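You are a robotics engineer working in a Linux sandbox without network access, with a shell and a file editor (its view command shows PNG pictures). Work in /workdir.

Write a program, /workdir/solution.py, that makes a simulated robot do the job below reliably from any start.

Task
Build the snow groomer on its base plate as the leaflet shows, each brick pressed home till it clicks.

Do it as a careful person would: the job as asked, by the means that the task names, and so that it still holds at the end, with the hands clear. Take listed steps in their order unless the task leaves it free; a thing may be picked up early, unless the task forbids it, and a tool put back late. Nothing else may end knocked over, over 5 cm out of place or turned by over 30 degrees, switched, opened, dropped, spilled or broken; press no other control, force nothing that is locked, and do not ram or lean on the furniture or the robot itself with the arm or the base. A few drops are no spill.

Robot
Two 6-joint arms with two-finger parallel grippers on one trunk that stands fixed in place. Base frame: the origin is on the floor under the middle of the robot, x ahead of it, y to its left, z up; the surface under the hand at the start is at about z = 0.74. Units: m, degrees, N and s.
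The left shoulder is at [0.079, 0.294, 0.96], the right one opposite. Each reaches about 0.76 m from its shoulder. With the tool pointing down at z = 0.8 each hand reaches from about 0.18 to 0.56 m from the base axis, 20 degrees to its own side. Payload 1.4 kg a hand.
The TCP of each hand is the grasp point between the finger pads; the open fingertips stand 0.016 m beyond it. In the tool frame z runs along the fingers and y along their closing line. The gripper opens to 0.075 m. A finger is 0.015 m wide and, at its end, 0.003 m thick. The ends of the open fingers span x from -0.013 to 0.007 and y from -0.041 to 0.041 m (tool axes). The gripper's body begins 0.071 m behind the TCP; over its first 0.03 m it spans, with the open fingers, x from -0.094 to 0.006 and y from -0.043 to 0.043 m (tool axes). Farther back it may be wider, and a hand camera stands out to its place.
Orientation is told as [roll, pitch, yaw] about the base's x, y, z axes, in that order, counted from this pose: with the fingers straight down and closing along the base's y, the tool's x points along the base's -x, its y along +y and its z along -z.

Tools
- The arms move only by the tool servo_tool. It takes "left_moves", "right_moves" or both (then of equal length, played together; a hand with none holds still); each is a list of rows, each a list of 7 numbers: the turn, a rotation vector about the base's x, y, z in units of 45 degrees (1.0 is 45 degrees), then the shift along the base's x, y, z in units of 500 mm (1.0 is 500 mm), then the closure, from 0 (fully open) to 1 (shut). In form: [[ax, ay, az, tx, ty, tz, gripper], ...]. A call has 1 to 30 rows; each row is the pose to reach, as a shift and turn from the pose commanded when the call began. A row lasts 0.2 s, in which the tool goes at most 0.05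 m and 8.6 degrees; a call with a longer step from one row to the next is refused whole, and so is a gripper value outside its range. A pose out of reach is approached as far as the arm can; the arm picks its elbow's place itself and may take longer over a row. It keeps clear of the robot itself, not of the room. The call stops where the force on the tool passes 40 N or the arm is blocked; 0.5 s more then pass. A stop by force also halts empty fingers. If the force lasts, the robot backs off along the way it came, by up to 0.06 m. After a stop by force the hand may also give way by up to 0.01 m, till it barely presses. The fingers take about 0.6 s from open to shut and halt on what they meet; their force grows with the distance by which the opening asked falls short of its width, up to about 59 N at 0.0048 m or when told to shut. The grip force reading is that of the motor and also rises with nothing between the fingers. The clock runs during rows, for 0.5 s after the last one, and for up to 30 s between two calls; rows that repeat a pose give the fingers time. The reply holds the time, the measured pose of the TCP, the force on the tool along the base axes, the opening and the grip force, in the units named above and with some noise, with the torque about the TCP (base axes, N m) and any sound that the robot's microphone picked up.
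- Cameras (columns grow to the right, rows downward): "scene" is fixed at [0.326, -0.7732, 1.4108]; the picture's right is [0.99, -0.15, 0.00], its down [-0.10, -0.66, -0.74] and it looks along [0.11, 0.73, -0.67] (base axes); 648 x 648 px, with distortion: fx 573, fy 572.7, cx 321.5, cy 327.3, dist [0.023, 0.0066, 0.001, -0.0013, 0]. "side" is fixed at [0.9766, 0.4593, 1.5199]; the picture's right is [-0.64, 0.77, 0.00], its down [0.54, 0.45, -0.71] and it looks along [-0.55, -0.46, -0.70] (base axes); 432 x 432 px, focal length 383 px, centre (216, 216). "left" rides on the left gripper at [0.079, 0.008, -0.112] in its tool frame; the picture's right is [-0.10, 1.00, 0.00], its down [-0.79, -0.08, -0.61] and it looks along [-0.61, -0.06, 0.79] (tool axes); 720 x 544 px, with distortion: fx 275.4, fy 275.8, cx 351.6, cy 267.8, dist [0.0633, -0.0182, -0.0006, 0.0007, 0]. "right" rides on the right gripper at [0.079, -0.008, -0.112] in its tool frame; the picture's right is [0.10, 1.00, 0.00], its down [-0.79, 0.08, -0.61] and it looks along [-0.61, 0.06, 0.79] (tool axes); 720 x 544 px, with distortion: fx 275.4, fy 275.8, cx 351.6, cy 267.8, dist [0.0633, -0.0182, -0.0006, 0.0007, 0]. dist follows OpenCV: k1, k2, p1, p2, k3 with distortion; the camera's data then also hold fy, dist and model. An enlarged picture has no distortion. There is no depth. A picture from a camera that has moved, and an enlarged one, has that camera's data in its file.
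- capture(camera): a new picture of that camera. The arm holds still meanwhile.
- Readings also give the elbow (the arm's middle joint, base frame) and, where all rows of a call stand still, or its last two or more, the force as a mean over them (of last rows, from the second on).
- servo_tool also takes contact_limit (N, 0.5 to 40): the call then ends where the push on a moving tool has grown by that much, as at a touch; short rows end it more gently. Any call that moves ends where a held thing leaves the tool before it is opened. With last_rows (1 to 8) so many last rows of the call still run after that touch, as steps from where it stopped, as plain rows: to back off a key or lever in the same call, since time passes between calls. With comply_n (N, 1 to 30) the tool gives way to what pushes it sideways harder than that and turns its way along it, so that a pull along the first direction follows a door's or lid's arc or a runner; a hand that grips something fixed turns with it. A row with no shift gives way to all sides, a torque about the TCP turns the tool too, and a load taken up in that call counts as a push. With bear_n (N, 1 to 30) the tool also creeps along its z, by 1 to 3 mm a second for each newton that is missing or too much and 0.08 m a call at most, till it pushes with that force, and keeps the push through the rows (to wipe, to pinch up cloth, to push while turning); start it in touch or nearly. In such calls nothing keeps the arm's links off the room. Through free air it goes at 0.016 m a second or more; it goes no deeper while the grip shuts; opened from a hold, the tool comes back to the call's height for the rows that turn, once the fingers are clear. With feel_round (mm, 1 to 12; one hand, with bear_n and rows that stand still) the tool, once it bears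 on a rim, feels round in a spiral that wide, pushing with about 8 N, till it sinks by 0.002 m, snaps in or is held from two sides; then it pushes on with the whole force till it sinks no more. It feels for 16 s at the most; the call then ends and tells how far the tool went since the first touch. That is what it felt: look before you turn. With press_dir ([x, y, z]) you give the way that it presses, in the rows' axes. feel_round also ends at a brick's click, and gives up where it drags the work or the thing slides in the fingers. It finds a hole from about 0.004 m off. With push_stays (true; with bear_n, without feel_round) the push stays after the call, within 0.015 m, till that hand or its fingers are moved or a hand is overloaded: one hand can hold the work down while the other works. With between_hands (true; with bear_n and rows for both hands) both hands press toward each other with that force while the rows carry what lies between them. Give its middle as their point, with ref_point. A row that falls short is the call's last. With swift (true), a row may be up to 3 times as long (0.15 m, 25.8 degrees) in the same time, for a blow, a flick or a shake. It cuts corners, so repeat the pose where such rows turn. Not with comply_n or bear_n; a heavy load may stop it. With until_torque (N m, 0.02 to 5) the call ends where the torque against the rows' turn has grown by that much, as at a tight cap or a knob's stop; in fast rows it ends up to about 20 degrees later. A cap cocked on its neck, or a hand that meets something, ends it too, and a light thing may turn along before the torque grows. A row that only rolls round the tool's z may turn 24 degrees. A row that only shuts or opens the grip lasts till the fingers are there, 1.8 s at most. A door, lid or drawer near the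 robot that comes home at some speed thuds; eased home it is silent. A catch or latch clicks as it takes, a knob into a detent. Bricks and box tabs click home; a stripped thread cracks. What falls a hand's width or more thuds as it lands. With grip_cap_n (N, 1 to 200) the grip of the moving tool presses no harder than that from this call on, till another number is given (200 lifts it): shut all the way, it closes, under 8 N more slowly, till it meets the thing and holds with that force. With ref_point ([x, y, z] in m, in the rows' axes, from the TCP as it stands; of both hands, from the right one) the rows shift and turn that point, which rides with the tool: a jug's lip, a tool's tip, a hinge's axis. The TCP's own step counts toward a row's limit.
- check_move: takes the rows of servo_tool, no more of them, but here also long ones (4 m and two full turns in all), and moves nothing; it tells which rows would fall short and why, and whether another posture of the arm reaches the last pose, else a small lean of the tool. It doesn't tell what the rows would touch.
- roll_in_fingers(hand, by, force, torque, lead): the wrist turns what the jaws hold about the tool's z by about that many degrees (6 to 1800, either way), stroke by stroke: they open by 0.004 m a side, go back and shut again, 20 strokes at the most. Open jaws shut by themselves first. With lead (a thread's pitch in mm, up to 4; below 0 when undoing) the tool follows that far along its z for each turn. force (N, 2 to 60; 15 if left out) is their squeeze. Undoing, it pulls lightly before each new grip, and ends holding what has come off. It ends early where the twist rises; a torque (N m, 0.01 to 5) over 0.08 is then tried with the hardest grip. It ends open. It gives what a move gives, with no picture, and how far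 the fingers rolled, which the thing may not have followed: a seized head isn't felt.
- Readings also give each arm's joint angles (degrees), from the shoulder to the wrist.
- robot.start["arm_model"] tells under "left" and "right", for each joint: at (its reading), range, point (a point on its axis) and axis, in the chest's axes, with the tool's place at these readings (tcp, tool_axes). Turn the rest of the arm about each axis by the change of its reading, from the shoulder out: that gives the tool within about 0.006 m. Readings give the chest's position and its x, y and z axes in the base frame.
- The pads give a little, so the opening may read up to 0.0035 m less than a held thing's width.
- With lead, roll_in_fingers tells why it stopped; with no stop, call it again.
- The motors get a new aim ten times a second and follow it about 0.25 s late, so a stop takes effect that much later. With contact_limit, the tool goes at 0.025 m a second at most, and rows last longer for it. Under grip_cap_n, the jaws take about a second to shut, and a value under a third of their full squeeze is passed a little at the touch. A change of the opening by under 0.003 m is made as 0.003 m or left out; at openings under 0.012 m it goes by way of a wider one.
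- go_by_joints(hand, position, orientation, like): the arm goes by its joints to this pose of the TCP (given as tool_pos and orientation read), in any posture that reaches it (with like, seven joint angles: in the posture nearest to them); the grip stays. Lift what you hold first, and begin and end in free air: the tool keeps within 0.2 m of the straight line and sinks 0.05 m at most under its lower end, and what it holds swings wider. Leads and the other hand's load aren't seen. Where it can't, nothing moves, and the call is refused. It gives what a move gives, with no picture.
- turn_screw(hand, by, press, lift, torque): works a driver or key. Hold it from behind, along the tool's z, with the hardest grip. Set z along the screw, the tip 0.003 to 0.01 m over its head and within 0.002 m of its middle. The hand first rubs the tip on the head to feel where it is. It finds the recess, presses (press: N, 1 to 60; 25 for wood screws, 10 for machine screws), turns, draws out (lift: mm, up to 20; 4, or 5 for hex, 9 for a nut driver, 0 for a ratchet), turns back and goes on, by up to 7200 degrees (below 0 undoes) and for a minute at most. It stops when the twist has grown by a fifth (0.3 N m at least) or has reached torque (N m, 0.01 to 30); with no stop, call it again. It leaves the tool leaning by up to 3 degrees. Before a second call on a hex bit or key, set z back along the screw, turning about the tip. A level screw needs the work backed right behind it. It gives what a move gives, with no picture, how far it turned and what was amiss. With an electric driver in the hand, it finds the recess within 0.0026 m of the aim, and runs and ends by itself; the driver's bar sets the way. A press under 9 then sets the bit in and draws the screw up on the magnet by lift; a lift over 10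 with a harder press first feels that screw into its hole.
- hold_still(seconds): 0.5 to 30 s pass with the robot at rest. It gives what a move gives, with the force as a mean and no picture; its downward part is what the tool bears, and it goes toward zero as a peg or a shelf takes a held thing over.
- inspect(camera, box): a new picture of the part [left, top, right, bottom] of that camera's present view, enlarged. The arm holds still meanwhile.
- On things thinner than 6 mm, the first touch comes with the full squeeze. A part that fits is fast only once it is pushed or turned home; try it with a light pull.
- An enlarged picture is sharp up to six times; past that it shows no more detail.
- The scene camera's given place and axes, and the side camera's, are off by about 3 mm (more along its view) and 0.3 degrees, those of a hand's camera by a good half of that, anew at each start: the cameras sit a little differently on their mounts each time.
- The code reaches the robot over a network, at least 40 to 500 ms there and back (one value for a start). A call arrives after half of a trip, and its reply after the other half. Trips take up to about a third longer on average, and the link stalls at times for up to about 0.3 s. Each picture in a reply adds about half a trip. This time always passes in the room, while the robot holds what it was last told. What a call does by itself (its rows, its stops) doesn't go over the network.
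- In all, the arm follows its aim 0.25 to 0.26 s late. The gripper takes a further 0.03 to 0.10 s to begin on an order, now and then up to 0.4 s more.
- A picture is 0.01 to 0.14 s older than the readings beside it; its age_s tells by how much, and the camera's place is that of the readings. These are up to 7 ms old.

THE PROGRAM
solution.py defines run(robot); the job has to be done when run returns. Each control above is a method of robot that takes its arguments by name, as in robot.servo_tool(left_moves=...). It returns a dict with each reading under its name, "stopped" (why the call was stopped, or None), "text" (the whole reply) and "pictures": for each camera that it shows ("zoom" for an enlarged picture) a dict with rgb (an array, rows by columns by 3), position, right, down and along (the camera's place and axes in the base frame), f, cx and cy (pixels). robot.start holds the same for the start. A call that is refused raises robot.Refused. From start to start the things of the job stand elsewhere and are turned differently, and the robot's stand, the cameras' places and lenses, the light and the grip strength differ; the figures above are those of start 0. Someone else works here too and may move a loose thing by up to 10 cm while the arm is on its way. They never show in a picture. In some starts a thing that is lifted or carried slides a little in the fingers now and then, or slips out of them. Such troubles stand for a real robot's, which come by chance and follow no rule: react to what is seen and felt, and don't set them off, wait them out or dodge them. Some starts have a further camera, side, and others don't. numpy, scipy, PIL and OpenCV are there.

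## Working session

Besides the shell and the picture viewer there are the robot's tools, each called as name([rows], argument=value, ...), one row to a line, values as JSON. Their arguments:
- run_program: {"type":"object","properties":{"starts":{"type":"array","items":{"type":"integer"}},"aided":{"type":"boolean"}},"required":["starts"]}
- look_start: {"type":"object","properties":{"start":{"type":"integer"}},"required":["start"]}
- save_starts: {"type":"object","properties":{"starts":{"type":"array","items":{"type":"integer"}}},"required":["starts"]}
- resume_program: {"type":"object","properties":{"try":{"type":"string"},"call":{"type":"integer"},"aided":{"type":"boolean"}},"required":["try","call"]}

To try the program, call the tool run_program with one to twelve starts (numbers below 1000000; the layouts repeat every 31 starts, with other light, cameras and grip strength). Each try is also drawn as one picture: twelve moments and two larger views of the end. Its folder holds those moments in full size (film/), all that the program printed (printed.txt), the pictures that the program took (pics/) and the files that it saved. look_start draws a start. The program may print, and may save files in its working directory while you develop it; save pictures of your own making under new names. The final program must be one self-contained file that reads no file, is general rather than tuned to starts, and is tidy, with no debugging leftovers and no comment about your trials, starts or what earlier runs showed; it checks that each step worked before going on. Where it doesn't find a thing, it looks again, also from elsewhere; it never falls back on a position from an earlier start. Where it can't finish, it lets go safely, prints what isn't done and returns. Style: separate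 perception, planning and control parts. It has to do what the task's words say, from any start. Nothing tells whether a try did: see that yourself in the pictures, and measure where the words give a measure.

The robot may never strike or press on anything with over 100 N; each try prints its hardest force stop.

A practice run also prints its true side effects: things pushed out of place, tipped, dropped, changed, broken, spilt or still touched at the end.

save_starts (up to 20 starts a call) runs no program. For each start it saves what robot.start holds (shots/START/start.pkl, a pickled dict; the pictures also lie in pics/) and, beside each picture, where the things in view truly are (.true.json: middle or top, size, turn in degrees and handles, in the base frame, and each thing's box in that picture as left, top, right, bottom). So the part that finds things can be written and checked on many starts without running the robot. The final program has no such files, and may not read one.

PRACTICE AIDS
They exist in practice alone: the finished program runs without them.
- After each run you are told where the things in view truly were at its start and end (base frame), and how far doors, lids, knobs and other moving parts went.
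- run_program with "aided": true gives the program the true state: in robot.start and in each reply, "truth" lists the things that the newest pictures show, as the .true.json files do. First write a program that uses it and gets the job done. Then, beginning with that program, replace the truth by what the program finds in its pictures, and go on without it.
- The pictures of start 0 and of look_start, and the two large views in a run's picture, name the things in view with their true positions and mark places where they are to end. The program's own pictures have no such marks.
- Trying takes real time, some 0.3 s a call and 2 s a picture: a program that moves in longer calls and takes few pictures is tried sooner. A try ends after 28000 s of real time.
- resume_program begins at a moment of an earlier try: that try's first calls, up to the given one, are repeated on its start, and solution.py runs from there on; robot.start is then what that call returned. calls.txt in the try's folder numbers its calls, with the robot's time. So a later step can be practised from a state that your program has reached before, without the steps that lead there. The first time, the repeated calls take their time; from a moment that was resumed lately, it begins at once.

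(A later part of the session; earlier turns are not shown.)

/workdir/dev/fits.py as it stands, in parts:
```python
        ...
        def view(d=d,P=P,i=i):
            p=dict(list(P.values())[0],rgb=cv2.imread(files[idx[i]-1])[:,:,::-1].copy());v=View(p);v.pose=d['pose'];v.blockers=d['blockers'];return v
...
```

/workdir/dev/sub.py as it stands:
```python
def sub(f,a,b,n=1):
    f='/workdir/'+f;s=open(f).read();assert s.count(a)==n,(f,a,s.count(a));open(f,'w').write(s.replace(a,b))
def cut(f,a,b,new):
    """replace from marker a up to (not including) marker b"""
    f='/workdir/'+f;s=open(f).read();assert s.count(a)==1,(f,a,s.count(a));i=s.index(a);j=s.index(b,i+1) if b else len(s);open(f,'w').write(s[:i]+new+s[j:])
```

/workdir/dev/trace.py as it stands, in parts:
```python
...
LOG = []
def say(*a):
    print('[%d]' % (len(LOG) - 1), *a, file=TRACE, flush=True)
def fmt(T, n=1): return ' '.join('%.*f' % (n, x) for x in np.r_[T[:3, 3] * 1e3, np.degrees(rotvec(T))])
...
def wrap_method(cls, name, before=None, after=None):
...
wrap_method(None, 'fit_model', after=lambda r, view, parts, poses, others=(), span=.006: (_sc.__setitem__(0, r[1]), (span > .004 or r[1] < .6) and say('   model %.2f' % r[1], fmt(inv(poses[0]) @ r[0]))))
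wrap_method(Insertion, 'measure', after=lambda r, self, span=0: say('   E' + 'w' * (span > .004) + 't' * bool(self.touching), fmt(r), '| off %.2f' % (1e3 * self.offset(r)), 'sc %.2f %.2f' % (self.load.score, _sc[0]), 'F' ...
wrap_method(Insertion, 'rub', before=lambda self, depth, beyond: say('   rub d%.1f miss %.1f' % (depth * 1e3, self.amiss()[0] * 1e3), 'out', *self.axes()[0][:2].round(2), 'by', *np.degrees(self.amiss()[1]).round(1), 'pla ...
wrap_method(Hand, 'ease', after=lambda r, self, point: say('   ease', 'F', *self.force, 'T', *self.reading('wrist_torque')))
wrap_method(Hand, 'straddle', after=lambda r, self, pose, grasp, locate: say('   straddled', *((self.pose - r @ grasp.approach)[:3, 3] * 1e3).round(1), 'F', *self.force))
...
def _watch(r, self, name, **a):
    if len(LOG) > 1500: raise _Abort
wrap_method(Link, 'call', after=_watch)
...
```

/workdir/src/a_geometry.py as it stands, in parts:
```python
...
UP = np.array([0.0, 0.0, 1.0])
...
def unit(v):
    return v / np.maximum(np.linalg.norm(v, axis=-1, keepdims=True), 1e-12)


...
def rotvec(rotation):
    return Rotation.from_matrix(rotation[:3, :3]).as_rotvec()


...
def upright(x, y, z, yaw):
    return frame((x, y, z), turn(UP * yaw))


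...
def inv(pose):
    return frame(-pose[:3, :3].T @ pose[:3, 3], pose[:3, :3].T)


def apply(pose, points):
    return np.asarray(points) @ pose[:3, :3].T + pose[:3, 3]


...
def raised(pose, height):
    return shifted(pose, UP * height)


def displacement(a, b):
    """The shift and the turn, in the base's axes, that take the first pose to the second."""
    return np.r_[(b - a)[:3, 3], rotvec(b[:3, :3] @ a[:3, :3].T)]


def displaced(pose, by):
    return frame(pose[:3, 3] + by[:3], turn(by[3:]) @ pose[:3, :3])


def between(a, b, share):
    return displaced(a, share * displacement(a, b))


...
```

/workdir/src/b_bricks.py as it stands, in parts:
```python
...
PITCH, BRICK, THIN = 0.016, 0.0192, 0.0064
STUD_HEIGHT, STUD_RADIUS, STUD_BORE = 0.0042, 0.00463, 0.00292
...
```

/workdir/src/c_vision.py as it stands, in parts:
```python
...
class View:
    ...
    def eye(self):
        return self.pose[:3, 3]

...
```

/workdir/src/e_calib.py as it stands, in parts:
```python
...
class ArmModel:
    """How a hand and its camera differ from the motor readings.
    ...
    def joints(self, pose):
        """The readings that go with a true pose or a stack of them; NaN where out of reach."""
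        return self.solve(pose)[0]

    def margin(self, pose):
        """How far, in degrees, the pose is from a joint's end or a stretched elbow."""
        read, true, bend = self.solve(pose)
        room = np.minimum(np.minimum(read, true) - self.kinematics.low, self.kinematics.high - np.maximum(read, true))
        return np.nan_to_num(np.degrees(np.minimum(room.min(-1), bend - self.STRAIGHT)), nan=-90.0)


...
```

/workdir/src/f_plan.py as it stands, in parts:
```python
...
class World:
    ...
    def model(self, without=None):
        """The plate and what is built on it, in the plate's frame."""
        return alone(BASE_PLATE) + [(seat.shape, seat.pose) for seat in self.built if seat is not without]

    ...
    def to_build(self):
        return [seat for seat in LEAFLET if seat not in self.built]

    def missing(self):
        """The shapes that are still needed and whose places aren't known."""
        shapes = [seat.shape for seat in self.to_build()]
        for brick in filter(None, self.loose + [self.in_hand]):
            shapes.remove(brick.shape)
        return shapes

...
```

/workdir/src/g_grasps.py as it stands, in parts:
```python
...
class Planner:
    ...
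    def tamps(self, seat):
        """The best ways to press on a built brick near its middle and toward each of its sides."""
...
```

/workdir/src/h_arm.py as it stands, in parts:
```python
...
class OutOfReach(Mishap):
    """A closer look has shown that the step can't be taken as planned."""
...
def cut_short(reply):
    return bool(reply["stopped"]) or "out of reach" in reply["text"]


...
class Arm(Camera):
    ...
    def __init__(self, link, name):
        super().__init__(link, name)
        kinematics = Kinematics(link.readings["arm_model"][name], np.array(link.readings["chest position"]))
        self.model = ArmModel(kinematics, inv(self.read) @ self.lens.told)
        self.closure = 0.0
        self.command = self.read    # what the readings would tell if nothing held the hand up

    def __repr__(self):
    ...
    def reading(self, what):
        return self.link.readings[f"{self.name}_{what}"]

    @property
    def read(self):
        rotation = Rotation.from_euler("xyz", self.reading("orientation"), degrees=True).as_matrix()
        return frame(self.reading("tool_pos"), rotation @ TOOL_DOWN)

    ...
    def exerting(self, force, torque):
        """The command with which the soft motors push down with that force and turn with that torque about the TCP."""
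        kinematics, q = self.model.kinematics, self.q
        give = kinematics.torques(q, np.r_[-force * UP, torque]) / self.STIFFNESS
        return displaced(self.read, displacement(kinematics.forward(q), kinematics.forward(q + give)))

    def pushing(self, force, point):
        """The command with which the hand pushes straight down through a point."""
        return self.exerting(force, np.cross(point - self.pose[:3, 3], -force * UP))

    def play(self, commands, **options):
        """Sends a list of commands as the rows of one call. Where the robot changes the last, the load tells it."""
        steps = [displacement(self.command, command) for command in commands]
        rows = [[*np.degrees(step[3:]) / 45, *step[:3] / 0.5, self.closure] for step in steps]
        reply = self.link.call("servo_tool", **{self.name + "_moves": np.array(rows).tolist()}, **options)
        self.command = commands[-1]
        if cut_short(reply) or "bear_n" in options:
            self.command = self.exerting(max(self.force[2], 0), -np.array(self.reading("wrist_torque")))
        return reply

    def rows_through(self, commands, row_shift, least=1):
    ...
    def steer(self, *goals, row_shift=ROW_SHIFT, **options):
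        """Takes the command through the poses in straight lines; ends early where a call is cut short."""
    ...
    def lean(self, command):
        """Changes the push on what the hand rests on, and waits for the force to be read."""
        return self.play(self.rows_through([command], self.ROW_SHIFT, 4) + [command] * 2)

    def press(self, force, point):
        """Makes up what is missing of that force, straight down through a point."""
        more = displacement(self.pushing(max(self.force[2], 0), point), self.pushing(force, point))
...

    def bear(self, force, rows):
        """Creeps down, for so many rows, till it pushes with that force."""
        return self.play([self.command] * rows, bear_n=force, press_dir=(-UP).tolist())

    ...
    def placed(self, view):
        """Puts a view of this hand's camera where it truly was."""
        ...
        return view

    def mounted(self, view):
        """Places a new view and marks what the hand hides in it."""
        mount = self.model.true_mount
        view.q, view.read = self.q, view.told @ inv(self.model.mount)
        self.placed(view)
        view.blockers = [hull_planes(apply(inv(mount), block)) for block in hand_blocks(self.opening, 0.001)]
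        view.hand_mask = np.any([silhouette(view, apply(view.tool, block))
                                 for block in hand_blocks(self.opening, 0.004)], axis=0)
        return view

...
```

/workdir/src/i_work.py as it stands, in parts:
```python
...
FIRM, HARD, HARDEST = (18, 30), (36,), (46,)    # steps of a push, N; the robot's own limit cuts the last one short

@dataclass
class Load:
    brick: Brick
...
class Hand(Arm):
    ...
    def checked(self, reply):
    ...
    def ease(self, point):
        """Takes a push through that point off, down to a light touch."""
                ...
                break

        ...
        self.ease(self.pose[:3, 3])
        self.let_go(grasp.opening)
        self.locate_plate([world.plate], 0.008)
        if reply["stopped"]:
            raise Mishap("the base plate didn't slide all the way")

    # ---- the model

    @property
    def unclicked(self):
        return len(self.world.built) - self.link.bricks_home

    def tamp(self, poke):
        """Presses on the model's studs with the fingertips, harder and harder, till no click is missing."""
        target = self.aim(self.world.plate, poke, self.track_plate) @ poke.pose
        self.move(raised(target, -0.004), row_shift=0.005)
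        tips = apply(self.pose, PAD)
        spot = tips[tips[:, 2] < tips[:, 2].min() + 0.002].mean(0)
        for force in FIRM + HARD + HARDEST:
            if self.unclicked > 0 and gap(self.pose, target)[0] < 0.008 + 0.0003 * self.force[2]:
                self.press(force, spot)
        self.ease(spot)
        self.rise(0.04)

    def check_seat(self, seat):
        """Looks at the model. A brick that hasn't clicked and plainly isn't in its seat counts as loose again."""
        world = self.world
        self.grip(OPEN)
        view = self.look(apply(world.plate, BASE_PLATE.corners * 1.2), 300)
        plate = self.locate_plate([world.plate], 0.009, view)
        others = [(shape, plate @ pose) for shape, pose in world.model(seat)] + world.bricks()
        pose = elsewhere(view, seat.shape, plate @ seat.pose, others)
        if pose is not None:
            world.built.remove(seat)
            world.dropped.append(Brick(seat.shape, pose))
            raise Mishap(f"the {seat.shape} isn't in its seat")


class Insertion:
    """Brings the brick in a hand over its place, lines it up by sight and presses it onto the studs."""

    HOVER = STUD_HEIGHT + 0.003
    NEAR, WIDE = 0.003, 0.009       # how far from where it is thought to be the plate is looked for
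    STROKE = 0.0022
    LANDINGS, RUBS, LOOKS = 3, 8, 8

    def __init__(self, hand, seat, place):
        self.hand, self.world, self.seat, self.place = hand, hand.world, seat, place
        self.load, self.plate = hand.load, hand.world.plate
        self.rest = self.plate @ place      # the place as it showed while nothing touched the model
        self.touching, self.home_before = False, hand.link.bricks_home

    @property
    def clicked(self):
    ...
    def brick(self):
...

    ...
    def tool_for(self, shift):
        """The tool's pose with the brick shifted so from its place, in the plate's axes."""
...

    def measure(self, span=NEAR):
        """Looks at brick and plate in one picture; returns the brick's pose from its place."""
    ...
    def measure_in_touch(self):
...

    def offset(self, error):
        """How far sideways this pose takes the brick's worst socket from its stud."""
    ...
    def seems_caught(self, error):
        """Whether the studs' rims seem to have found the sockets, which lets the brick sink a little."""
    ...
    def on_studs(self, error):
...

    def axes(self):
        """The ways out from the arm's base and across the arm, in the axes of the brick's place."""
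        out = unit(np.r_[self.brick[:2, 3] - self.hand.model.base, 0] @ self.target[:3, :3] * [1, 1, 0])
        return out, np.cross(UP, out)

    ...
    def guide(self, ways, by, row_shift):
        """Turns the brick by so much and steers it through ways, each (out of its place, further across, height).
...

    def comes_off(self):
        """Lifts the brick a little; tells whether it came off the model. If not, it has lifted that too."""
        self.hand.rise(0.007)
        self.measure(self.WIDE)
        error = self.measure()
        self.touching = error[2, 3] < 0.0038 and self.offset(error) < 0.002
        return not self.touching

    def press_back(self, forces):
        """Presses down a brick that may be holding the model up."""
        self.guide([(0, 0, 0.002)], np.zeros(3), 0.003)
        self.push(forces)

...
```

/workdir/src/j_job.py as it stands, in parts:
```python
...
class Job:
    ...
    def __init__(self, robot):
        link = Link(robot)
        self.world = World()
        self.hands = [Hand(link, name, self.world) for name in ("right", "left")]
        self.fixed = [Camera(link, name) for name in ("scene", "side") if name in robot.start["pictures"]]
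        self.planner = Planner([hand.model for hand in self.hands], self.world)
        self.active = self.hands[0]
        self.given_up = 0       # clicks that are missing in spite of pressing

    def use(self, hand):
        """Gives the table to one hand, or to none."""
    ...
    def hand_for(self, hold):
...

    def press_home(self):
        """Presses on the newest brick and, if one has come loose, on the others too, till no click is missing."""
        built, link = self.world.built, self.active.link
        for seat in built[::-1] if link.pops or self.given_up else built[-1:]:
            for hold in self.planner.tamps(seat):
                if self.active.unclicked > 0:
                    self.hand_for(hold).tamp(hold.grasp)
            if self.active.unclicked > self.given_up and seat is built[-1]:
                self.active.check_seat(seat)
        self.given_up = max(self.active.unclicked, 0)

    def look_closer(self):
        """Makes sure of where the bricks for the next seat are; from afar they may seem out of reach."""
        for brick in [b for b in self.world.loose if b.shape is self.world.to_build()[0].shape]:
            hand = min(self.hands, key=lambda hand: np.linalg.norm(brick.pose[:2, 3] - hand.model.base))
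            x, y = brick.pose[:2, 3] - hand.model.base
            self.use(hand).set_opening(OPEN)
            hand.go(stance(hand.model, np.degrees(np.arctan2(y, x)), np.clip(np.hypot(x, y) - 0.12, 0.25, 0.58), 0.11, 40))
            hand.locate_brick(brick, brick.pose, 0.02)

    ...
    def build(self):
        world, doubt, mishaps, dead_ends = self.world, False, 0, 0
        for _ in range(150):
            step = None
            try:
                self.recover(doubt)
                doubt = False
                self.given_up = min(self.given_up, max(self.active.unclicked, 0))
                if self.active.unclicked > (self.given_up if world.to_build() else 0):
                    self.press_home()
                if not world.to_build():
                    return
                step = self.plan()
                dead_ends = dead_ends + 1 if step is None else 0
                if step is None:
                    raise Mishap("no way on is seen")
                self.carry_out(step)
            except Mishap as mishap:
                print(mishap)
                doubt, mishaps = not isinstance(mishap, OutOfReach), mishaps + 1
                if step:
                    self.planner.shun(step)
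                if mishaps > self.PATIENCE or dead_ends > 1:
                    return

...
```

```bash
cd /workdir; cat > /tmp/e.py <<'E'
exec(open('/workdir/dev/sub.py').read())
f='src/h_arm.py'
sub(f,'''        self.model = ArmModel(kinematics, inv(self.read) @ self.lens.told)
        self.closure = 0.0
        self.command = self.read    # what the readings would tell if nothing held the hand up
''','''        self.read = self.reported               # the newest pose told by a reply or a picture
        self.command = self.read                # what that would be if nothing held the hand up
        self.skew, self.views = np.eye(4), 0    # by how much the pictures differ from the replies
        self.model = ArmModel(kinematics, inv(self.read) @ self.lens.told)
        self.closure = 0.0
''')
sub(f,'''    def read(self):
''','''    def reported(self):
''')
sub(f,'''    def pushing(self, force, point):''','''    def exerted(self):
        """The command that accounts for the force and the torque that are read."""
        return self.exerting(max(self.force[2], 0), -np.array(self.reading("wrist_torque")))

    def pushing(self, force, point):''')
sub(f,'''        self.command = commands[-1]
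        if cut_short(reply) or "bear_n" in options:
            self.command = self.exerting(max(self.force[2], 0), -np.array(self.reading("wrist_torque")))
        return reply
''','''        self.read = self.reported @ self.skew
        self.command = self.exerted() if cut_short(reply) or "bear_n" in options else commands[-1]
        return reply
''')
sub(f,'''    def bear(self, force, rows):''','''    def shift_push(self, force, point):
        """Takes a firm push from where the torque shows it to be to another point."""
        return self.lean(displaced(self.command, displacement(self.exerted(), self.pushing(force, point))))

    def bear(self, force, rows):''')
sub(f,'''        self.placed(view)
        view.blockers''','''        self.read, self.views = view.read, self.views + 1
        self.skew = between(self.skew, inv(self.reported) @ view.read, 1 / self.views)
        self.placed(view)
        view.blockers''')
f='src/i_work.py'
sub(f,'''    STROKE = 0.0022
    LANDINGS, RUBS, LOOKS = 3, 8, 8
''','''    TOUCH = 2.0                     # N; under a harder push the brick drags the plate instead of sliding on it
    PAST = 0.0009                   # how far past its place a stroke takes the brick
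    AIMS = np.array([0, 0, 0, 6, -6, 0, 10, -10, 0]) / 10000      # how far beside its place, rub by rub
    LANDINGS, LOOKS = 2, 8
''')
sub(f,'''        self.touching, self.home_before = False, hand.link.bricks_home
''','''        self.touching, self.home_before = False, hand.link.bricks_home
        self.side = 1                       # whether the brick is being rubbed out or in
''')
cut(f,'    def axes(self):','    def comes_off(self):','''    @property
    def axes(self):
        """The ways out from the arm's base, across the arm, and up."""
        out = unit(np.r_[self.brick[:2, 3] - self.hand.model.base, 0])
        return np.array([out, np.cross(UP, out), UP])

    def amiss(self):
        """How far the brick is from its place, along the axes."""
        return self.axes @ (self.brick - self.plate @ self.place)[:3, 3]

    def lead(self):
        """How far the command is ahead of the brick, along the axes."""
        return self.axes @ (self.hand.aimed @ self.load.held - self.brick)[:3, 3]

    def askew(self):
        """The turn that the brick needs, as far as that is worth stirring the wrist."""
        needed = displacement(self.brick, self.target)[3:]
        tilted = np.linalg.norm(needed[:2]) > np.radians(2.0 if self.touching else 1.0)
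        return needed * [0.85 * tilted, 0.85 * tilted, self.offset(upright(0, 0, 0, needed[2])) > 0.0003]

    def nudge(self, shift, by=(0, 0, 0), row_shift=0.004):
        """Shifts the command along the axes and turns it about the brick."""
        hand, held = self.hand, self.load.held
        goal = displaced(hand.aimed @ held, np.r_[shift @ self.axes, by])
        hand.checked(hand.steer(goal @ inv(held), row_shift=row_shift))

    def line_up(self):
        """Lines the brick up just over its studs."""
        for look in range(1, self.LOOKS + 1):
            self.measure()
            if self.hand.model.margin(self.tool_for(0)) < 0:
                raise OutOfReach(f"the {self.hand} doesn't reach the place of the {self.seat.shape}")
            (out, across, height), by = self.amiss(), self.askew()
            if look == self.LOOKS or abs(across) < 0.0006 and abs(out) < 0.002 and not by.any():
                return
            self.nudge([-0.6 * out, step_against(across), 0.5 * (self.HOVER - height)], by)

    def touch_down(self):
        out, _, height = self.amiss()
        self.touching = True
        self.nudge([-0.5 * out, 0, STUD_HEIGHT - height - 0.0018], row_shift=0.0015)

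    def rub(self, aim):
        """Rubs the brick in and out over its place with a light touch, `aim` beside it; ends early if it sinks."""
        aside, by = step_against(self.amiss()[1] - aim), self.askew()
        for _ in range(3):
            out, _, height = self.amiss()
            if self.side * out > self.PAST or self.side * self.lead()[0] > 0.006:
                self.side = -self.side
            lacking = self.TOUCH - self.hand.force[2]
            down = 0.0004 * lacking + max(height - STUD_HEIGHT - 0.0003, 0) * (lacking > 0)
            stroke = self.side * (self.PAST + 0.0012) - out
            self.nudge(np.clip([stroke, aside, -down], [-0.004, -0.003, -0.0015], [0.004, 0.003, 0.001]), by, 0.0012)
            aside, by = 0, (0, 0, 0)
            if self.amiss()[2] < min(height - 0.0004, 0.0037):
                return

    def push(self, forces):
        for force in forces:
            if not self.clicked:
                self.hand.checked(self.hand.press(force, self.brick[:3, 3]))

    def rock(self):
        """Pushes on each side of the brick in turn, which takes down an edge that still stands up."""
        reach = np.r_[np.minimum(0.65 * self.seat.shape.half, PITCH), 0]
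        for side in ([0, 0, 0], [1, 0, 0], [-1, 0, 0], [0, 1, 0], [0, -1, 0]):
            if not self.clicked:
                self.hand.checked(self.hand.shift_push(HARD[0] - 2, apply(self.brick, side * reach)))

    def press_in(self):
        """Presses the brick down where it is; tells whether it went onto its studs."""
        if abs(self.lead()[0]) > 0.0015:
            self.nudge([-0.8 * self.lead()[0], 0, 0])
        self.push(FIRM)
        if self.clicked or self.on_studs(self.measure_in_touch()):
            self.push(HARD)
            self.rock()
            return True
        self.hand.ease(self.brick[:3, 3])
        self.measure_in_touch()
        return False

    def seek(self):
        """Sets the brick down and rubs till it catches, then presses it in; tells whether that worked."""
        self.touch_down()
        near = 0        # for how many looks running the brick has stayed near its place
        for aim in (None, *self.AIMS):
            if aim is not None:
                self.rub(aim)
            error = self.measure_in_touch()
            near = near + 1 if aim is not None and self.offset(error) < 0.001 else 0
            if self.seems_caught(error) or near > 1:
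                if self.press_in():
                    return True
                near = 0
        return False

''')
sub(f,'''        self.guide([(0, 0, 0.002)], np.zeros(3), 0.003)
''','''        self.nudge(self.axes @ (raised(self.target, 0.002) - self.brick)[:3, 3] - self.lead(), row_shift=0.003)
''')
sub(f,'''@dataclass
class Load:''','''def step_against(miss):
    """The step that makes up for a miss across the arm. A small one wouldn't get through the play of the joints."""
    return -np.sign(miss) * max(0.85 * abs(miss), 0.0006) * (abs(miss) > 0.00035)


@dataclass
class Load:''')
f='src/j_job.py'
cut(f,'    def press_home(self):','    def look_closer','''    def press_home(self, allowed):
        """Presses on the newest brick, and on the others if it may be one of them, till only so many clicks are missing."""
        built, link = self.world.built, self.active.link
        any_of_them = link.pops > self.pops_seen or allowed < self.given_up
        for seat in built[::-1] if any_of_them else built[-1:]:
            for hold in self.planner.tamps(seat)[:5 if seat is built[-1] else 2]:
                if self.active.unclicked > allowed:
                    self.hand_for(hold).tamp(hold.grasp)
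            if self.active.unclicked > self.given_up and seat is built[-1]:
                self.active.check_seat(seat)
        self.given_up, self.pops_seen = max(self.active.unclicked, 0), link.pops

''')
sub(f,'''        self.given_up = 0       # clicks that are missing in spite of pressing
''','''        self.given_up = 0       # clicks that are missing in spite of pressing
        self.pops_seen = 0      # pops that have been seen to
''')
sub(f,'''                if self.active.unclicked > (self.given_up if world.to_build() else 0):
                    self.press_home()
''','''                allowed = self.given_up if world.to_build() else 0
                if self.active.unclicked > allowed:
                    self.press_home(allowed)
''')
f='dev/trace.py'
cut(f,"wrap_method(Insertion, 'rub'","wrap_method(Hand, 'ease'","""wrap_method(Insertion, 'nudge', after=lambda r, self, shift, by=(0,0,0), row_shift=0: self.touching and say('     n', *(np.array(shift) * 1e3).round(1), *(['by', *np.degrees(by).round(1)] if np.any(by) else []), '->', *(self.amiss() * 1e3).round(1), 'lead', *(self.lead() * 1e3).round(1), 'F %.1f' % self.hand.force[2]))
wrap_method(Insertion, 'rub', before=lambda self, aim: say('   rub aim %.1f T%.1f' % (aim * 1e3, self.TOUCH)))
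wrap_method(Insertion, 'touch_down', before=lambda self: say('   LAND', *(self.amiss() * 1e3).round(1), 'T%.1f' % self.TOUCH))
wrap_method(Arm, 'shift_push', after=lambda r, self, force, point: say('   press 99', 'F', *self.force, 'T', *self.reading('wrist_torque')))
_rng = np.random.default_rng(int(time.time() * 1e3) % 100000)
wrap_method(Insertion, '__init__', after=lambda r, self, *a: setattr(self, 'TOUCH', _rng.choice([1.2, 2.0, 2.8])))
""")
sub(f,"say('   E' + 'w' * (span > .004) + 't' * bool(self.touching), fmt(r), '| off %.2f' % (1e3 * self.offset(r)),","say('   E' + 'w' * (span > .004) + 't' * bool(self.touching), *(self.amiss() * 1e3).round(1), *np.degrees(rotvec(r)).round(1), '| off %.2f' % (1e3 * self.offset(r)),")
sub(f,"len(LOG) > 1500","len(LOG) > 1900")
E
python /tmp/e.py; dev/build.sh dev/trace.py; cat dev/build.sh dev/load.py; sed -n 1,460p src/g_grasps.py
```

```text
#!/bin/bash
# usage: build.sh [extra files...]   (src + extras -> solution.py)
cd /workdir; cat src/*.py "$@" > solution.py; python3 -m py_compile solution.py
import glob as _g
for _f in sorted(_g.glob('/workdir/src/*.py'))+['/workdir/dev/tools.py']:
    exec(compile(open(_f).read(),_f,'exec'))
np.set_printoptions(suppress=True,linewidth=200)


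# ======================================================================================
# Planning: how to hold a brick
# ======================================================================================

TILTS = (-30, -20, -10, 0, 10, 20, 30, 35, 40, 45, 50, 55)
PAD = box_points((-0.0075, 0, TIP - 0.03), (0.007, 0, TIP), 0.001)
STUD_PAIR = PITCH + 2 * STUD_RADIUS


@dataclass(eq=False)
class Grasp:
    pose: np.ndarray            # the tool in the brick's frame once the fingers are shut
    approach: np.ndarray        # the same before they shut; a brick that is taken askew turns in them
    width: float
    opening: float
    cost: float
    pressing: float             # the further cost of pressing the brick home with it
    touch: bool                 # the fingertips are set down on a face before they shut

    @property
    def bearing(self):
        return tuple(np.round(self.approach[:3, :3], 2).flat)

    @property
    def release(self):
        return min(self.opening, self.width + 0.006)


def finger_pose(tilt, low, top):
    """The tool with its lowest corner at `low` and the part of its pads below `top` centred on the origin."""
    rotation = tool_rotation(0, np.radians(tilt))
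    pad = PAD @ rotation.T
    z = low - pad[:, 2].min()
    return frame((-pad[pad[:, 2] + z <= top, 0].mean(), 0, z), rotation)


def make_grasp(heading, place, tilt, low, top, width, spare, cost, pressing, touch, skew=0):
    centre, fingers = upright(0, 0, 0, heading) @ frame((*place, 0)), finger_pose(tilt, low, top)
    opening = min(OPEN, width / np.cos(skew) + 0.02 * abs(np.tan(skew)) + spare)
    pressing += 0.5 * (tilt / 10) ** 2 + 3 * (abs(tilt) > 20) if abs(tilt) <= 30 else np.inf
    return Grasp(centre @ fingers, centre @ upright(0, 0, 0, skew) @ fingers, width, opening,
                 cost + (tilt / 40) ** 2, pressing, touch)


def far_grasps(shape, heading, length, width, top):
    """Grasps for a brick at the end of the arm's reach: by its near end, or askew."""
    cost, least = 0.5 * (width > 0.05) + (top < shape.height), 0.003 if top > LIP else 0.0015
    tall = top > LIP and (shape.form != "slope" or np.cos(heading) > 0.5)
    for tilt, low in [(45, least), (50, least), (53, least)] + ([(56, 0.009)] if tall else []):
        tips = apply(finger_pose(tilt, low, top), PAD)
        ahead = tips[tips[:, 2] <= top, 0].max()
        end = 0.006 if shape.form == "round" else 0.012 - length / 2
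        yield make_grasp(heading, (end - ahead, 0), tilt, low, top, width, 0.02, cost + 1.2, np.inf, False)
        for skew in np.radians([-30, -15, 15, 30]) if width < 0.05 and shape.form != "round" else ():
            along = min(0, end + width / 2 * abs(np.tan(skew)) + 0.003 - ahead)
            yield make_grasp(heading, (along, 0), tilt, low, top, width, 0.014, cost + 2 + 4 * abs(skew), np.inf, False, skew)


def side_grasps(shape):
    for heading in np.arange(0, 2 * np.pi - 0.01, np.pi / (6 if shape.form == "round" else 2)):
        lengthwise = abs(np.cos(heading)) > 0.5
        length, width = 2 * (shape.half if lengthwise else shape.half[::-1])
        top = LIP if shape.form == "slope" and not lengthwise else shape.height
        if width > OPEN - 0.008:
            continue
        ends = [0] + [side * (length / 2 - 0.012) for side in (-1, 1) if length > 0.05]
        for tilt, low, along, spare in itertools.product(TILTS, (0.004, 0.0085) if top > LIP else (0.0015,), ends, (0.02, 0.01)):
            cost = 0.4 * (spare < 0.015) + 0.5 * (width > 0.05) + 0.2 * (low > 0.005) + 20 * abs(along) + (top < shape.height)
            pressing = np.inf if along or top < shape.height else 0
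            yield make_grasp(heading, (along, 0), tilt, low, top, width, spare, cost, pressing, False)
        yield from far_grasps(shape, heading, length, width, top)


def stud_grasps(shape):
    """Grasps across two rows of studs: upright fingers span two studs of each row, tilted ones take one."""
    for heading in np.arange(4) * np.pi / 2:
        studs = np.round(apply(upright(0, 0, 0, -heading), shape.studs)[:, :2], 4)
        columns, rows = np.unique(studs[:, 0]), np.unique(studs[:, 1])
        for tilt in TILTS:
            stops = columns if abs(tilt) > 10 else (columns[1:] + columns[:-1]) / 2
            for place in itertools.product(stops, (rows[1:] + rows[:-1]) / 2):
                off = np.linalg.norm(place)
                if shape is BASE_PLATE or off < 0.02:
                    yield make_grasp(heading, place, tilt, shape.height, shape.height + STUD_HEIGHT, STUD_PAIR, 0.004,
                                     1.5 + 10 * off + 2 * (len(rows) > 2), 0 if off < 0.001 else np.inf, True)


def pinches(shape):
    """Grasps by the nearest stud alone, which reach farthest of all."""
    for heading, tilt in itertools.product(np.radians(np.arange(0, 360, 15)), (53, 56.5, 59.5)):
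        stud = min(apply(upright(0, 0, 0, -heading), shape.studs)[:, :2], key=lambda stud: stud[0])
        yield make_grasp(heading, stud, tilt, shape.height, shape.height + STUD_HEIGHT, 2 * STUD_RADIUS, 0.0045, 8, np.inf, True)


@functools.lru_cache(None)
def grasps_of(shape):
    found = [] if shape is BASE_PLATE else [*side_grasps(shape), *pinches(shape)]
    found += stud_grasps(shape) if shape in (BASE_PLATE, RED_2X6, RED_PLATE) else ()
    return [grasp for grasp in found if apply(grasp.pose, HAND)[:, 2].min() > 0.008]


@functools.lru_cache(None)
def pokes_at(seat):
    """Ways to press on a built brick, in the plate's frame, with a fingertip on each of two studs.

    Fingers that are as far apart as the studs can't wedge between them, nor upright ones in a lone stud's bore."""
    studs, top = seat.shape.studs[:, :2], seat.shape.height + STUD_HEIGHT
    pairs = [(a, b) for a, b in itertools.permutations(studs, 2) if np.linalg.norm(a - b) < 1.1 * PITCH]
    pokes, opening = [], (PITCH - FINGER[0, 3]) * bool(pairs)
    for a, b in pairs or [(way, -way) for way in outward(np.arange(4) * np.pi / 2)[:, :2]]:
        spot = seat.pose @ upright(*(a + b) / 2, 0, np.arctan2(*(b - a)[::-1]) + np.pi / 2)
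        for tilt in (-10, 0, 10, 20, 30) if pairs else (-10, 0, 10):
            pose = spot @ finger_pose(tilt, top, top + 0.002)
            pokes.append(Grasp(pose, pose, opening, opening, (tilt / 20) ** 2, 0, True))
    return pokes


def reach_margin(arm, poses):
    """How far these poses, and those a little over them, are from the ends of the arm's reach."""
    return np.minimum(arm.margin(poses), arm.margin(raised(poses, 0.04)))


def reach_cost(arm, poses):
    margin = reach_margin(arm, poses)
    return np.where(margin > 3.5, (np.maximum(18 - margin, 0) / 8) ** 2, np.inf)


def spare_room(blocks, pose, grasp, opening):
    """For each thing, how much more room it leaves the hand than that needs; the need grows away from the tips."""
    points = hand_points(grasp.width, opening)
    need = 0.001 + 0.05 * (TIP - points[:, 2:])
    room = blocks.room(apply(raised(pose, 0.0015 * grasp.touch), points)) - need
    return room.min(0).reshape(-1, 2).min(1)


def crowding(spare):
    return float(((0.01 - spare.clip(0, 0.01)) / 0.01).max(initial=0) ** 2) * 2


@functools.lru_cache(None)
def built_before(seat):
    return Blocks(alone(BASE_PLATE) + [(s.shape, s.pose) for s in LEAFLET[:LEAFLET.index(seat)]])


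@functools.lru_cache(None)
def seat_grasps(seat):
    """The grasps that can press a brick home at this seat, as (grasp, the brick's place on the plate, cost)."""
    found = []
    for grasp in grasps_of(seat.shape):
        for place in seat.pose @ seat.shape.turns if np.isfinite(grasp.pressing) else ():
            spare = spare_room(built_before(seat), place @ grasp.pose, grasp, grasp.release).min()
            if spare > 0:
                found.append((grasp, place, grasp.pressing + 0.7 * (1 - min(spare / 0.002, 1))))
    return found


def one_per_bearing(options, bearing, cost):
    """The cheapest of the options for each bearing, cheapest first."""
    best = {}
    for option in sorted(options, key=cost):
        best.setdefault(bearing(option), option)
    return list(best.values())


# ======================================================================================
# Planning: what to do next
# ======================================================================================

RELAY = 3.0     # the cost of setting a brick down and taking it up again


@dataclass(eq=False)
class Hold:
    """A way to take a thing; the bricks in `blockers` have to be moved first."""
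    cost: float
    arm: ArmModel
    grasp: Grasp
    blockers: list = field(default_factory=list)


@dataclass
class Step:
    """Take the brick to the goal: a pose on the table or, with a seat, on the plate. With no brick, drag the plate."""
    cost: float
    hold: Hold
    brick: Brick
    goal: np.ndarray
    seat: Seat = None


def cheapest(steps):
    return min(filter(None, steps), key=lambda step: step.cost, default=None)


def plate_path(start, goal, count):
    """Poses from the start to one goal or to each of a stack of them."""
    goal = np.asarray(goal)[..., None, :, :]
    share = np.linspace(0, 1, count)
    yaw = yaw_of(start) + share * wrap(np.arctan2(goal[..., 1, 0], goal[..., 0, 0]) - yaw_of(start))
    return level_poses(start[:3, 3] + share[:, None] * (goal - start)[..., :3, 3], yaw)


def level_poses(positions, yaws):
    positions, yaws = np.broadcast_arrays(positions, np.asarray(yaws)[..., None])
    poses = np.zeros(positions.shape[:-1] + (4, 4))
    poses[..., 0, 0] = poses[..., 1, 1] = np.cos(yaws[..., 0])
    poses[..., 1, 0], poses[..., 0, 1] = np.sin(yaws[..., 0]), -np.sin(yaws[..., 0])
    poses[..., :3, 3], poses[..., 2, 2], poses[..., 3, 3] = positions, 1, 1
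    return poses


def carried(poses, points):
    """The points as they lie for each pose of a stack."""
    return points @ np.swapaxes(poses[..., :3, :3], -1, -2) + poses[..., None, :3, 3]


class Planner:
    """Chooses the next step: bring the plate within reach, clear a brick away, bring one nearer or build it in."""

    YAWS = np.radians(np.arange(0, 360, 15))

    def __init__(self, arms, world):
        self.arms, self.world = arms, world
        self.site = None        # where the plate is to be dragged
        self.arrived = False    # it has been there
        self.shunned = {}       # further costs of bearings that failed, by (arm, shape, bearing)
        self.bad_spots = NO_POINTS    # where a brick couldn't be set down

    def shun(self, step):
        key = (step.hold.arm, step.brick and step.brick.shape, step.hold.grasp.bearing)
        self.shunned[key] = self.shunned.get(key, 0) + 1.0

    def next_step(self):
        """The next step, or None if there is no way on."""
        step = None
        if self.site is not None and (self.at_site() or not self.arrived):
            step = self.step_for_site()
        if step is None:
            self.site, self.arrived = self.choose_site(), False
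            step = None if self.site is None else self.step_for_site()
        return step

    def at_site(self):
        return (gap(self.site, self.world.plate) < (0.015, 0.15)).all()

    def step_for_site(self):
        world = self.world
        for brick in world.loose:
            if brick.astray:
                return self.unblocked(self.clear(brick))
        if not self.at_site():
            return self.toward_site()
        self.site, self.arrived = world.plate, True
        seat = world.to_build()[0]
        steps = [self.fetch(brick, seat) for brick in world.loose if brick.shape is seat.shape]
        return self.unblocked(cheapest(steps))

    def spots(self, step):
        axes = [np.arange(low, high, step) for low, high in WORK_AREA.T]
        return np.stack(np.meshgrid(*axes, [self.world.table], indexing="ij"), -1).reshape(-1, 3)

    def distance(self, points):
        """From the nearest arm's base."""
        return np.min([np.linalg.norm(points[..., :2] - arm.base, axis=-1) for arm in self.arms], axis=0)

    # ---- the plate

    def building_cost(self, plates):
        total = np.zeros(len(plates))
        for seat in self.world.to_build():
            alive, best = np.flatnonzero(np.isfinite(total)), np.full(len(plates), np.inf)
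            options = [option for option in seat_grasps(seat) if np.allclose(option[1], seat.pose)]
            for grasp, place, cost in one_per_bearing(options, lambda o: o[0].bearing, lambda o: o[0].cost + o[2]):
                for arm in self.arms:
                    near = alive[(np.linalg.norm(plates[alive, :2, 3] - arm.base, axis=1) < 0.62)
                                 & (best[alive] > grasp.cost + cost)]
                    best[near] = np.minimum(best[near], grasp.cost + cost + reach_cost(arm, plates[near] @ place @ grasp.pose))
            total += best
        return total

    def in_the_way(self, sites):
        """For each site, which loose bricks the plate would come too near on its way there."""
        paths, found = plate_path(self.world.plate, sites, 7), []
        for brick in self.world.loose:
            points = apply(brick.pose, brick.shape.corners[::1 + 3 * (brick.shape.form == "round")])
            local = (np.r_[points, [points.mean(0)]] - paths[..., None, :3, 3]) @ paths[..., :3, :3]
            apart = np.linalg.norm((abs(local[..., :2]) - BASE_PLATE.half).clip(0), axis=-1).min(-1)
            found.append(apart.min(-1) < np.minimum(0.02, apart[..., 0] - 0.003))
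        return np.array(found, bool).reshape(-1, len(sites)).T

    def choose_site(self):
        """The pose of the plate that weighs easy building best against the work of getting it there."""
        plate, spots = self.world.plate, self.spots(0.02)
        spots = spots[(np.linalg.norm(spots - plate[:3, 3], axis=1) < 0.35) & (self.distance(spots) < 0.56)
                      & (self.world.mat.depth(spots) > BASE_PLATE.half[1])]
        sites = level_poses(spots[:, None], self.YAWS).reshape(-1, 4, 4)
        sites = sites[abs(wrap(np.arctan2(sites[:, 1, 0], sites[:, 0, 0]) - yaw_of(plate))) < np.radians(95)]
        depth = self.world.mat.depth(carried(plate_path(plate, sites, 7), footing(BASE_PLATE)[::8])).min(-1)
        sites = np.r_[[plate], sites[(depth[:, -1] > 0.012) & (depth.min(1) >= np.minimum(0.01, depth[:, 0] - 0.004))]]
        swing = np.linalg.norm((sites - plate)[:, :3, 0], axis=1)
        cost = 10 * np.linalg.norm((sites - plate)[:, :3, 3], axis=1) + swing + 0.6 * RELAY * self.in_the_way(sites).sum(1)
        cost[1:] += RELAY
        ends = [np.eye(4)] + [upright(0, 0, 0, np.pi)] * (not self.world.built)
        costs = np.array([cost + self.building_cost(sites @ end) for end in ends])
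        end, index = np.unravel_index(costs.argmin(), costs.shape)
        self.world.plate = plate @ ends[end]
        return sites[index] @ ends[end] if np.isfinite(costs.min()) else None

    def swept(self):
        """Points that the plate will pass over."""
        points = box_points((*-BASE_PLATE.half, 0), (*BASE_PLATE.half, 0), 0.025)
        return carried(plate_path(self.world.plate, self.site, 7), points).reshape(-1, 3)

    def toward_site(self):
        world = self.world
        bricks = list(itertools.compress(world.loose, self.in_the_way(self.site[None])[0]))
        if bricks:
            return self.unblocked(cheapest(map(self.clear, bricks)))
        path, grasps, options = plate_path(world.plate, self.site, 9), grasps_of(BASE_PLATE), []
        for arm in self.arms:
            costs = np.maximum.accumulate(reach_cost(arm, path @ np.array([g.pose for g in grasps])[:, None]), axis=1)
            for grasp, cost in zip(grasps, costs):
                last = np.isfinite(cost).sum() - 1
                if last > 1:
                    options.append((cost[last] + grasp.cost + 3 * (len(path) - 1 - last)
                                    + self.shunned.get((arm, None, grasp.bearing), 0), arm, grasp, last))
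        built, loose = Blocks(world.model()[1:]), Blocks(world.bricks())
        for cost, arm, grasp, last in sorted(options, key=lambda option: option[0]):
            if spare_room(built, grasp.pose, grasp, grasp.opening).min(initial=1) > 0.003 and all(
                    spare_room(loose, pose @ grasp.pose, grasp, grasp.opening).min(initial=1) > 0.003 for pose in path[:last + 1]):
                return Step(cost, Hold(cost, arm, grasp), None, path[last])

    # ---- the bricks

    def obstacles(self, brick):
        """Blocks for all other things, and a function that turns the room among them into a cost and blockers."""
        blocks, others = Blocks(self.world.things(brick)), [b for b in self.world.loose if b is not brick]
        fixed = len(self.world.model())

        def judge(pose, grasp, opening, among=slice(None)):
            spare = spare_room(blocks, pose, grasp, opening)
            blockers = list(itertools.compress(others, spare[fixed:] < 0.001))
            if spare[:fixed][among].min(initial=1) < 0:
                return np.inf, []
            return crowding(np.r_[spare[:fixed][among], spare[fixed:]]) + 1.5 * RELAY * len(blockers), blockers

        return blocks, judge

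    def holds(self, brick):
        grasps, judge, found = grasps_of(brick.shape), self.obstacles(brick)[1], []
        poses = brick.pose @ np.array([grasp.approach for grasp in grasps])
        for arm in self.arms:
            for grasp, pose, cost in zip(grasps, poses, reach_cost(arm, poses)):
                if np.isfinite(cost):
                    more, blockers = judge(pose, grasp, grasp.opening)
                    cost += more + grasp.cost + self.shunned.get((arm, brick.shape, grasp.bearing), 0)
                    found += [Hold(cost, arm, grasp, blockers)] * bool(np.isfinite(cost))
        return found

    def seatings(self, seat):
        """The ways to press a brick home with the plate at its site: (cost, place) by (arm, grasp)."""
        options, found = seat_grasps(seat), {}
        poses = self.site @ np.array([place @ grasp.pose for grasp, place, _ in options])
        for arm in self.arms:
            for (grasp, place, cost), more in zip(options, reach_cost(arm, poses)):
                if cost + more < found.get((arm, grasp), [np.inf])[0]:
                    found[arm, grasp] = cost + more, place
        return found

    def fetch(self, brick, seat):
        """The brick's next step on its way to the seat."""
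        holds, seatings, steps = self.holds(brick), self.seatings(seat), []
        judge = self.obstacles(brick)[1]
        for hold in holds:
            if (hold.arm, hold.grasp) in seatings:
                cost, place = seatings[hold.arm, hold.grasp]
                more, blockers = judge(self.site @ place @ hold.grasp.pose, hold.grasp, hold.grasp.release, slice(0))
                both = Hold(hold.cost, hold.arm, hold.grasp, hold.blockers + blockers)
                steps.append(Step(hold.cost + cost + more, both, brick, place, seat))
        if min([step.cost for step in steps], default=np.inf) > RELAY:
            steps.append(self.relay(brick, holds, seatings, NO_POINTS))
        return cheapest(steps)

    def clear(self, brick, keep_out=NO_POINTS, holds=None):
        """A step that takes the brick off the plate's way and the given points, to where it is handy later."""
        seat = next(seat for seat in self.world.to_build() if seat.shape is brick.shape)
        return self.relay(brick, holds or self.holds(brick), self.seatings(seat), keep_out, haste=0.3)

    def unblocked(self, step, keep_out=NO_POINTS, depth=3):
        """The step itself, or one that moves a brick that is in its way."""
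        if not step or not step.hold.blockers:
            return step
        grasp, poses = step.hold.grasp, [step.brick.pose] + ([self.site @ step.goal] if step.seat else [])
        points = np.vstack([apply(pose @ grasp.approach, hand_points(grasp.width, grasp.opening)) for pose in poses])
        keep_out = np.r_[keep_out, points[points[:, 2] < self.world.table + 0.045]]
        steps = [self.clear(brick, keep_out) for brick in step.hold.blockers] if depth else []
        return self.unblocked(cheapest(steps), keep_out, depth - 1)

    def free_spots(self, brick, blocks, keep_out):
        """Spots on the mat with room for the brick, and what their crowding costs."""
        spots = self.spots(0.02)
        spots = spots[(self.world.mat.depth(spots) > brick.shape.radius + 0.012) & (self.distance(spots) < 0.6)]
        taken = np.r_[keep_out, self.bad_spots, self.swept()]
        apart = np.minimum(blocks.beside(spots).min(1),
                           np.linalg.norm(spots[:, None, :2] - taken[:, :2], axis=2).min(1) - 0.015) - brick.shape.radius
        free = apart > 0.012
        return spots[free], 2 * (1 - np.minimum(apart[free] / 0.045, 1)) ** 2

    def relay(self, brick, holds, seatings, keep_out, haste=1.0):
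        """The best step that sets the brick down elsewhere; `haste` weighs how handy it then lies for its seat."""
        blocks, judge = self.obstacles(brick)
        spots, crowded = self.free_spots(brick, blocks, keep_out)
        poses = level_poses(spots[:, None], self.YAWS).reshape(-1, 4, 4)
        finals = one_per_bearing(seatings, lambda key: (key[0], key[1].bearing), lambda key: seatings[key][0] + key[1].cost)
        if not len(poses) or not finals:
            return None
        onward = 2.5 * RELAY + 40 * np.maximum(np.linalg.norm(poses[:, :2, 3] - finals[0][0].base, axis=1) - 0.42, 0)
        after = np.full(len(poses), -1)
        for index, (arm, grasp) in enumerate(finals[:40]):
            least = seatings[arm, grasp][0] + grasp.cost
            near = np.flatnonzero((np.linalg.norm(poses[:, :2, 3] - arm.base, axis=1) < 0.62) & (onward > least))
            cost = least + reach_cost(arm, poses[near] @ grasp.pose)
            after[near[cost < onward[near]]] = index
            onward[near] = np.minimum(onward[near], cost)
        base = RELAY + haste * onward + np.repeat(crowded, len(self.YAWS)) + 2 * np.linalg.norm((poses - brick.pose)[:, :2, 3], axis=1)
        best = None
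        for hold in one_per_bearing(holds, lambda h: (h.arm, h.grasp.bearing), lambda h: h.cost)[:30]:
            near = np.flatnonzero((np.linalg.norm(poses[:, :2, 3] - hold.arm.base, axis=1) < 0.62)
                                  & (base + hold.cost < (best.cost if best else np.inf)))
            costs = base[near] + hold.cost + reach_cost(hold.arm, poses[near] @ hold.grasp.pose)
            for cost, index in sorted(zip(costs, near))[:40]:
                if cost >= (best.cost if best else np.inf):
                    break
                more, blockers = judge(poses[index] @ hold.grasp.pose, hold.grasp, hold.grasp.opening)
                if after[index] >= 0:
                    grasp = finals[after[index]][1]
                    more += haste * judge(poses[index] @ grasp.pose, grasp, grasp.opening)[0]
                if not blockers and cost + more < (best.cost if best else np.inf):
                    best = Step(cost + more, hold, brick, poses[index])
        return best

    def set_aside(self, brick, hold):
        """A step that sets down the brick that is in a hand."""
        if self.site is None:
            self.site = self.choose_site()
        return None if self.site is None else self.clear(brick, holds=[hold])

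    def tamps(self, seat):
        """The best ways to press on a built brick near its middle and toward each of its sides."""
        blocks, plate = Blocks(self.world.things(seat)), self.world.plate
        free = [poke for poke in pokes_at(seat) if spare_room(blocks, plate @ poke.pose, poke, poke.opening).min() > 0]
        holds = [Hold(poke.cost + reach_cost(arm, plate @ poke.pose), arm, poke) for poke in free for arm in self.arms]
        holds, found = [hold for hold in holds if np.isfinite(hold.cost)], []
        for spot in apply(seat.pose, np.c_[[[0, 0], [1, 0], [-1, 0], [0, 1], [0, -1]] * seat.shape.half, [0] * 5]):
            best = min(holds, default=None,
                       key=lambda hold: hold.cost + 300 * np.linalg.norm(apply(hold.grasp.pose, [0, 0, TIP])[:2] - spot[:2]))
            found += [best] * (best is not None and best not in found)
        return found
```

```bash
cd /workdir; mkdir -p bak/031; cp src/*.py bak/031/; python - <<'E'
exec(open('/workdir/dev/load.py').read())
print(Insertion.AIMS, step_against(0.0004), step_against(0.0001))
E
```

```text
[ 0.      0.      0.      0.0006 -0.0006  0.      0.001  -0.001   0.    ] -0.0006 -0.0
```

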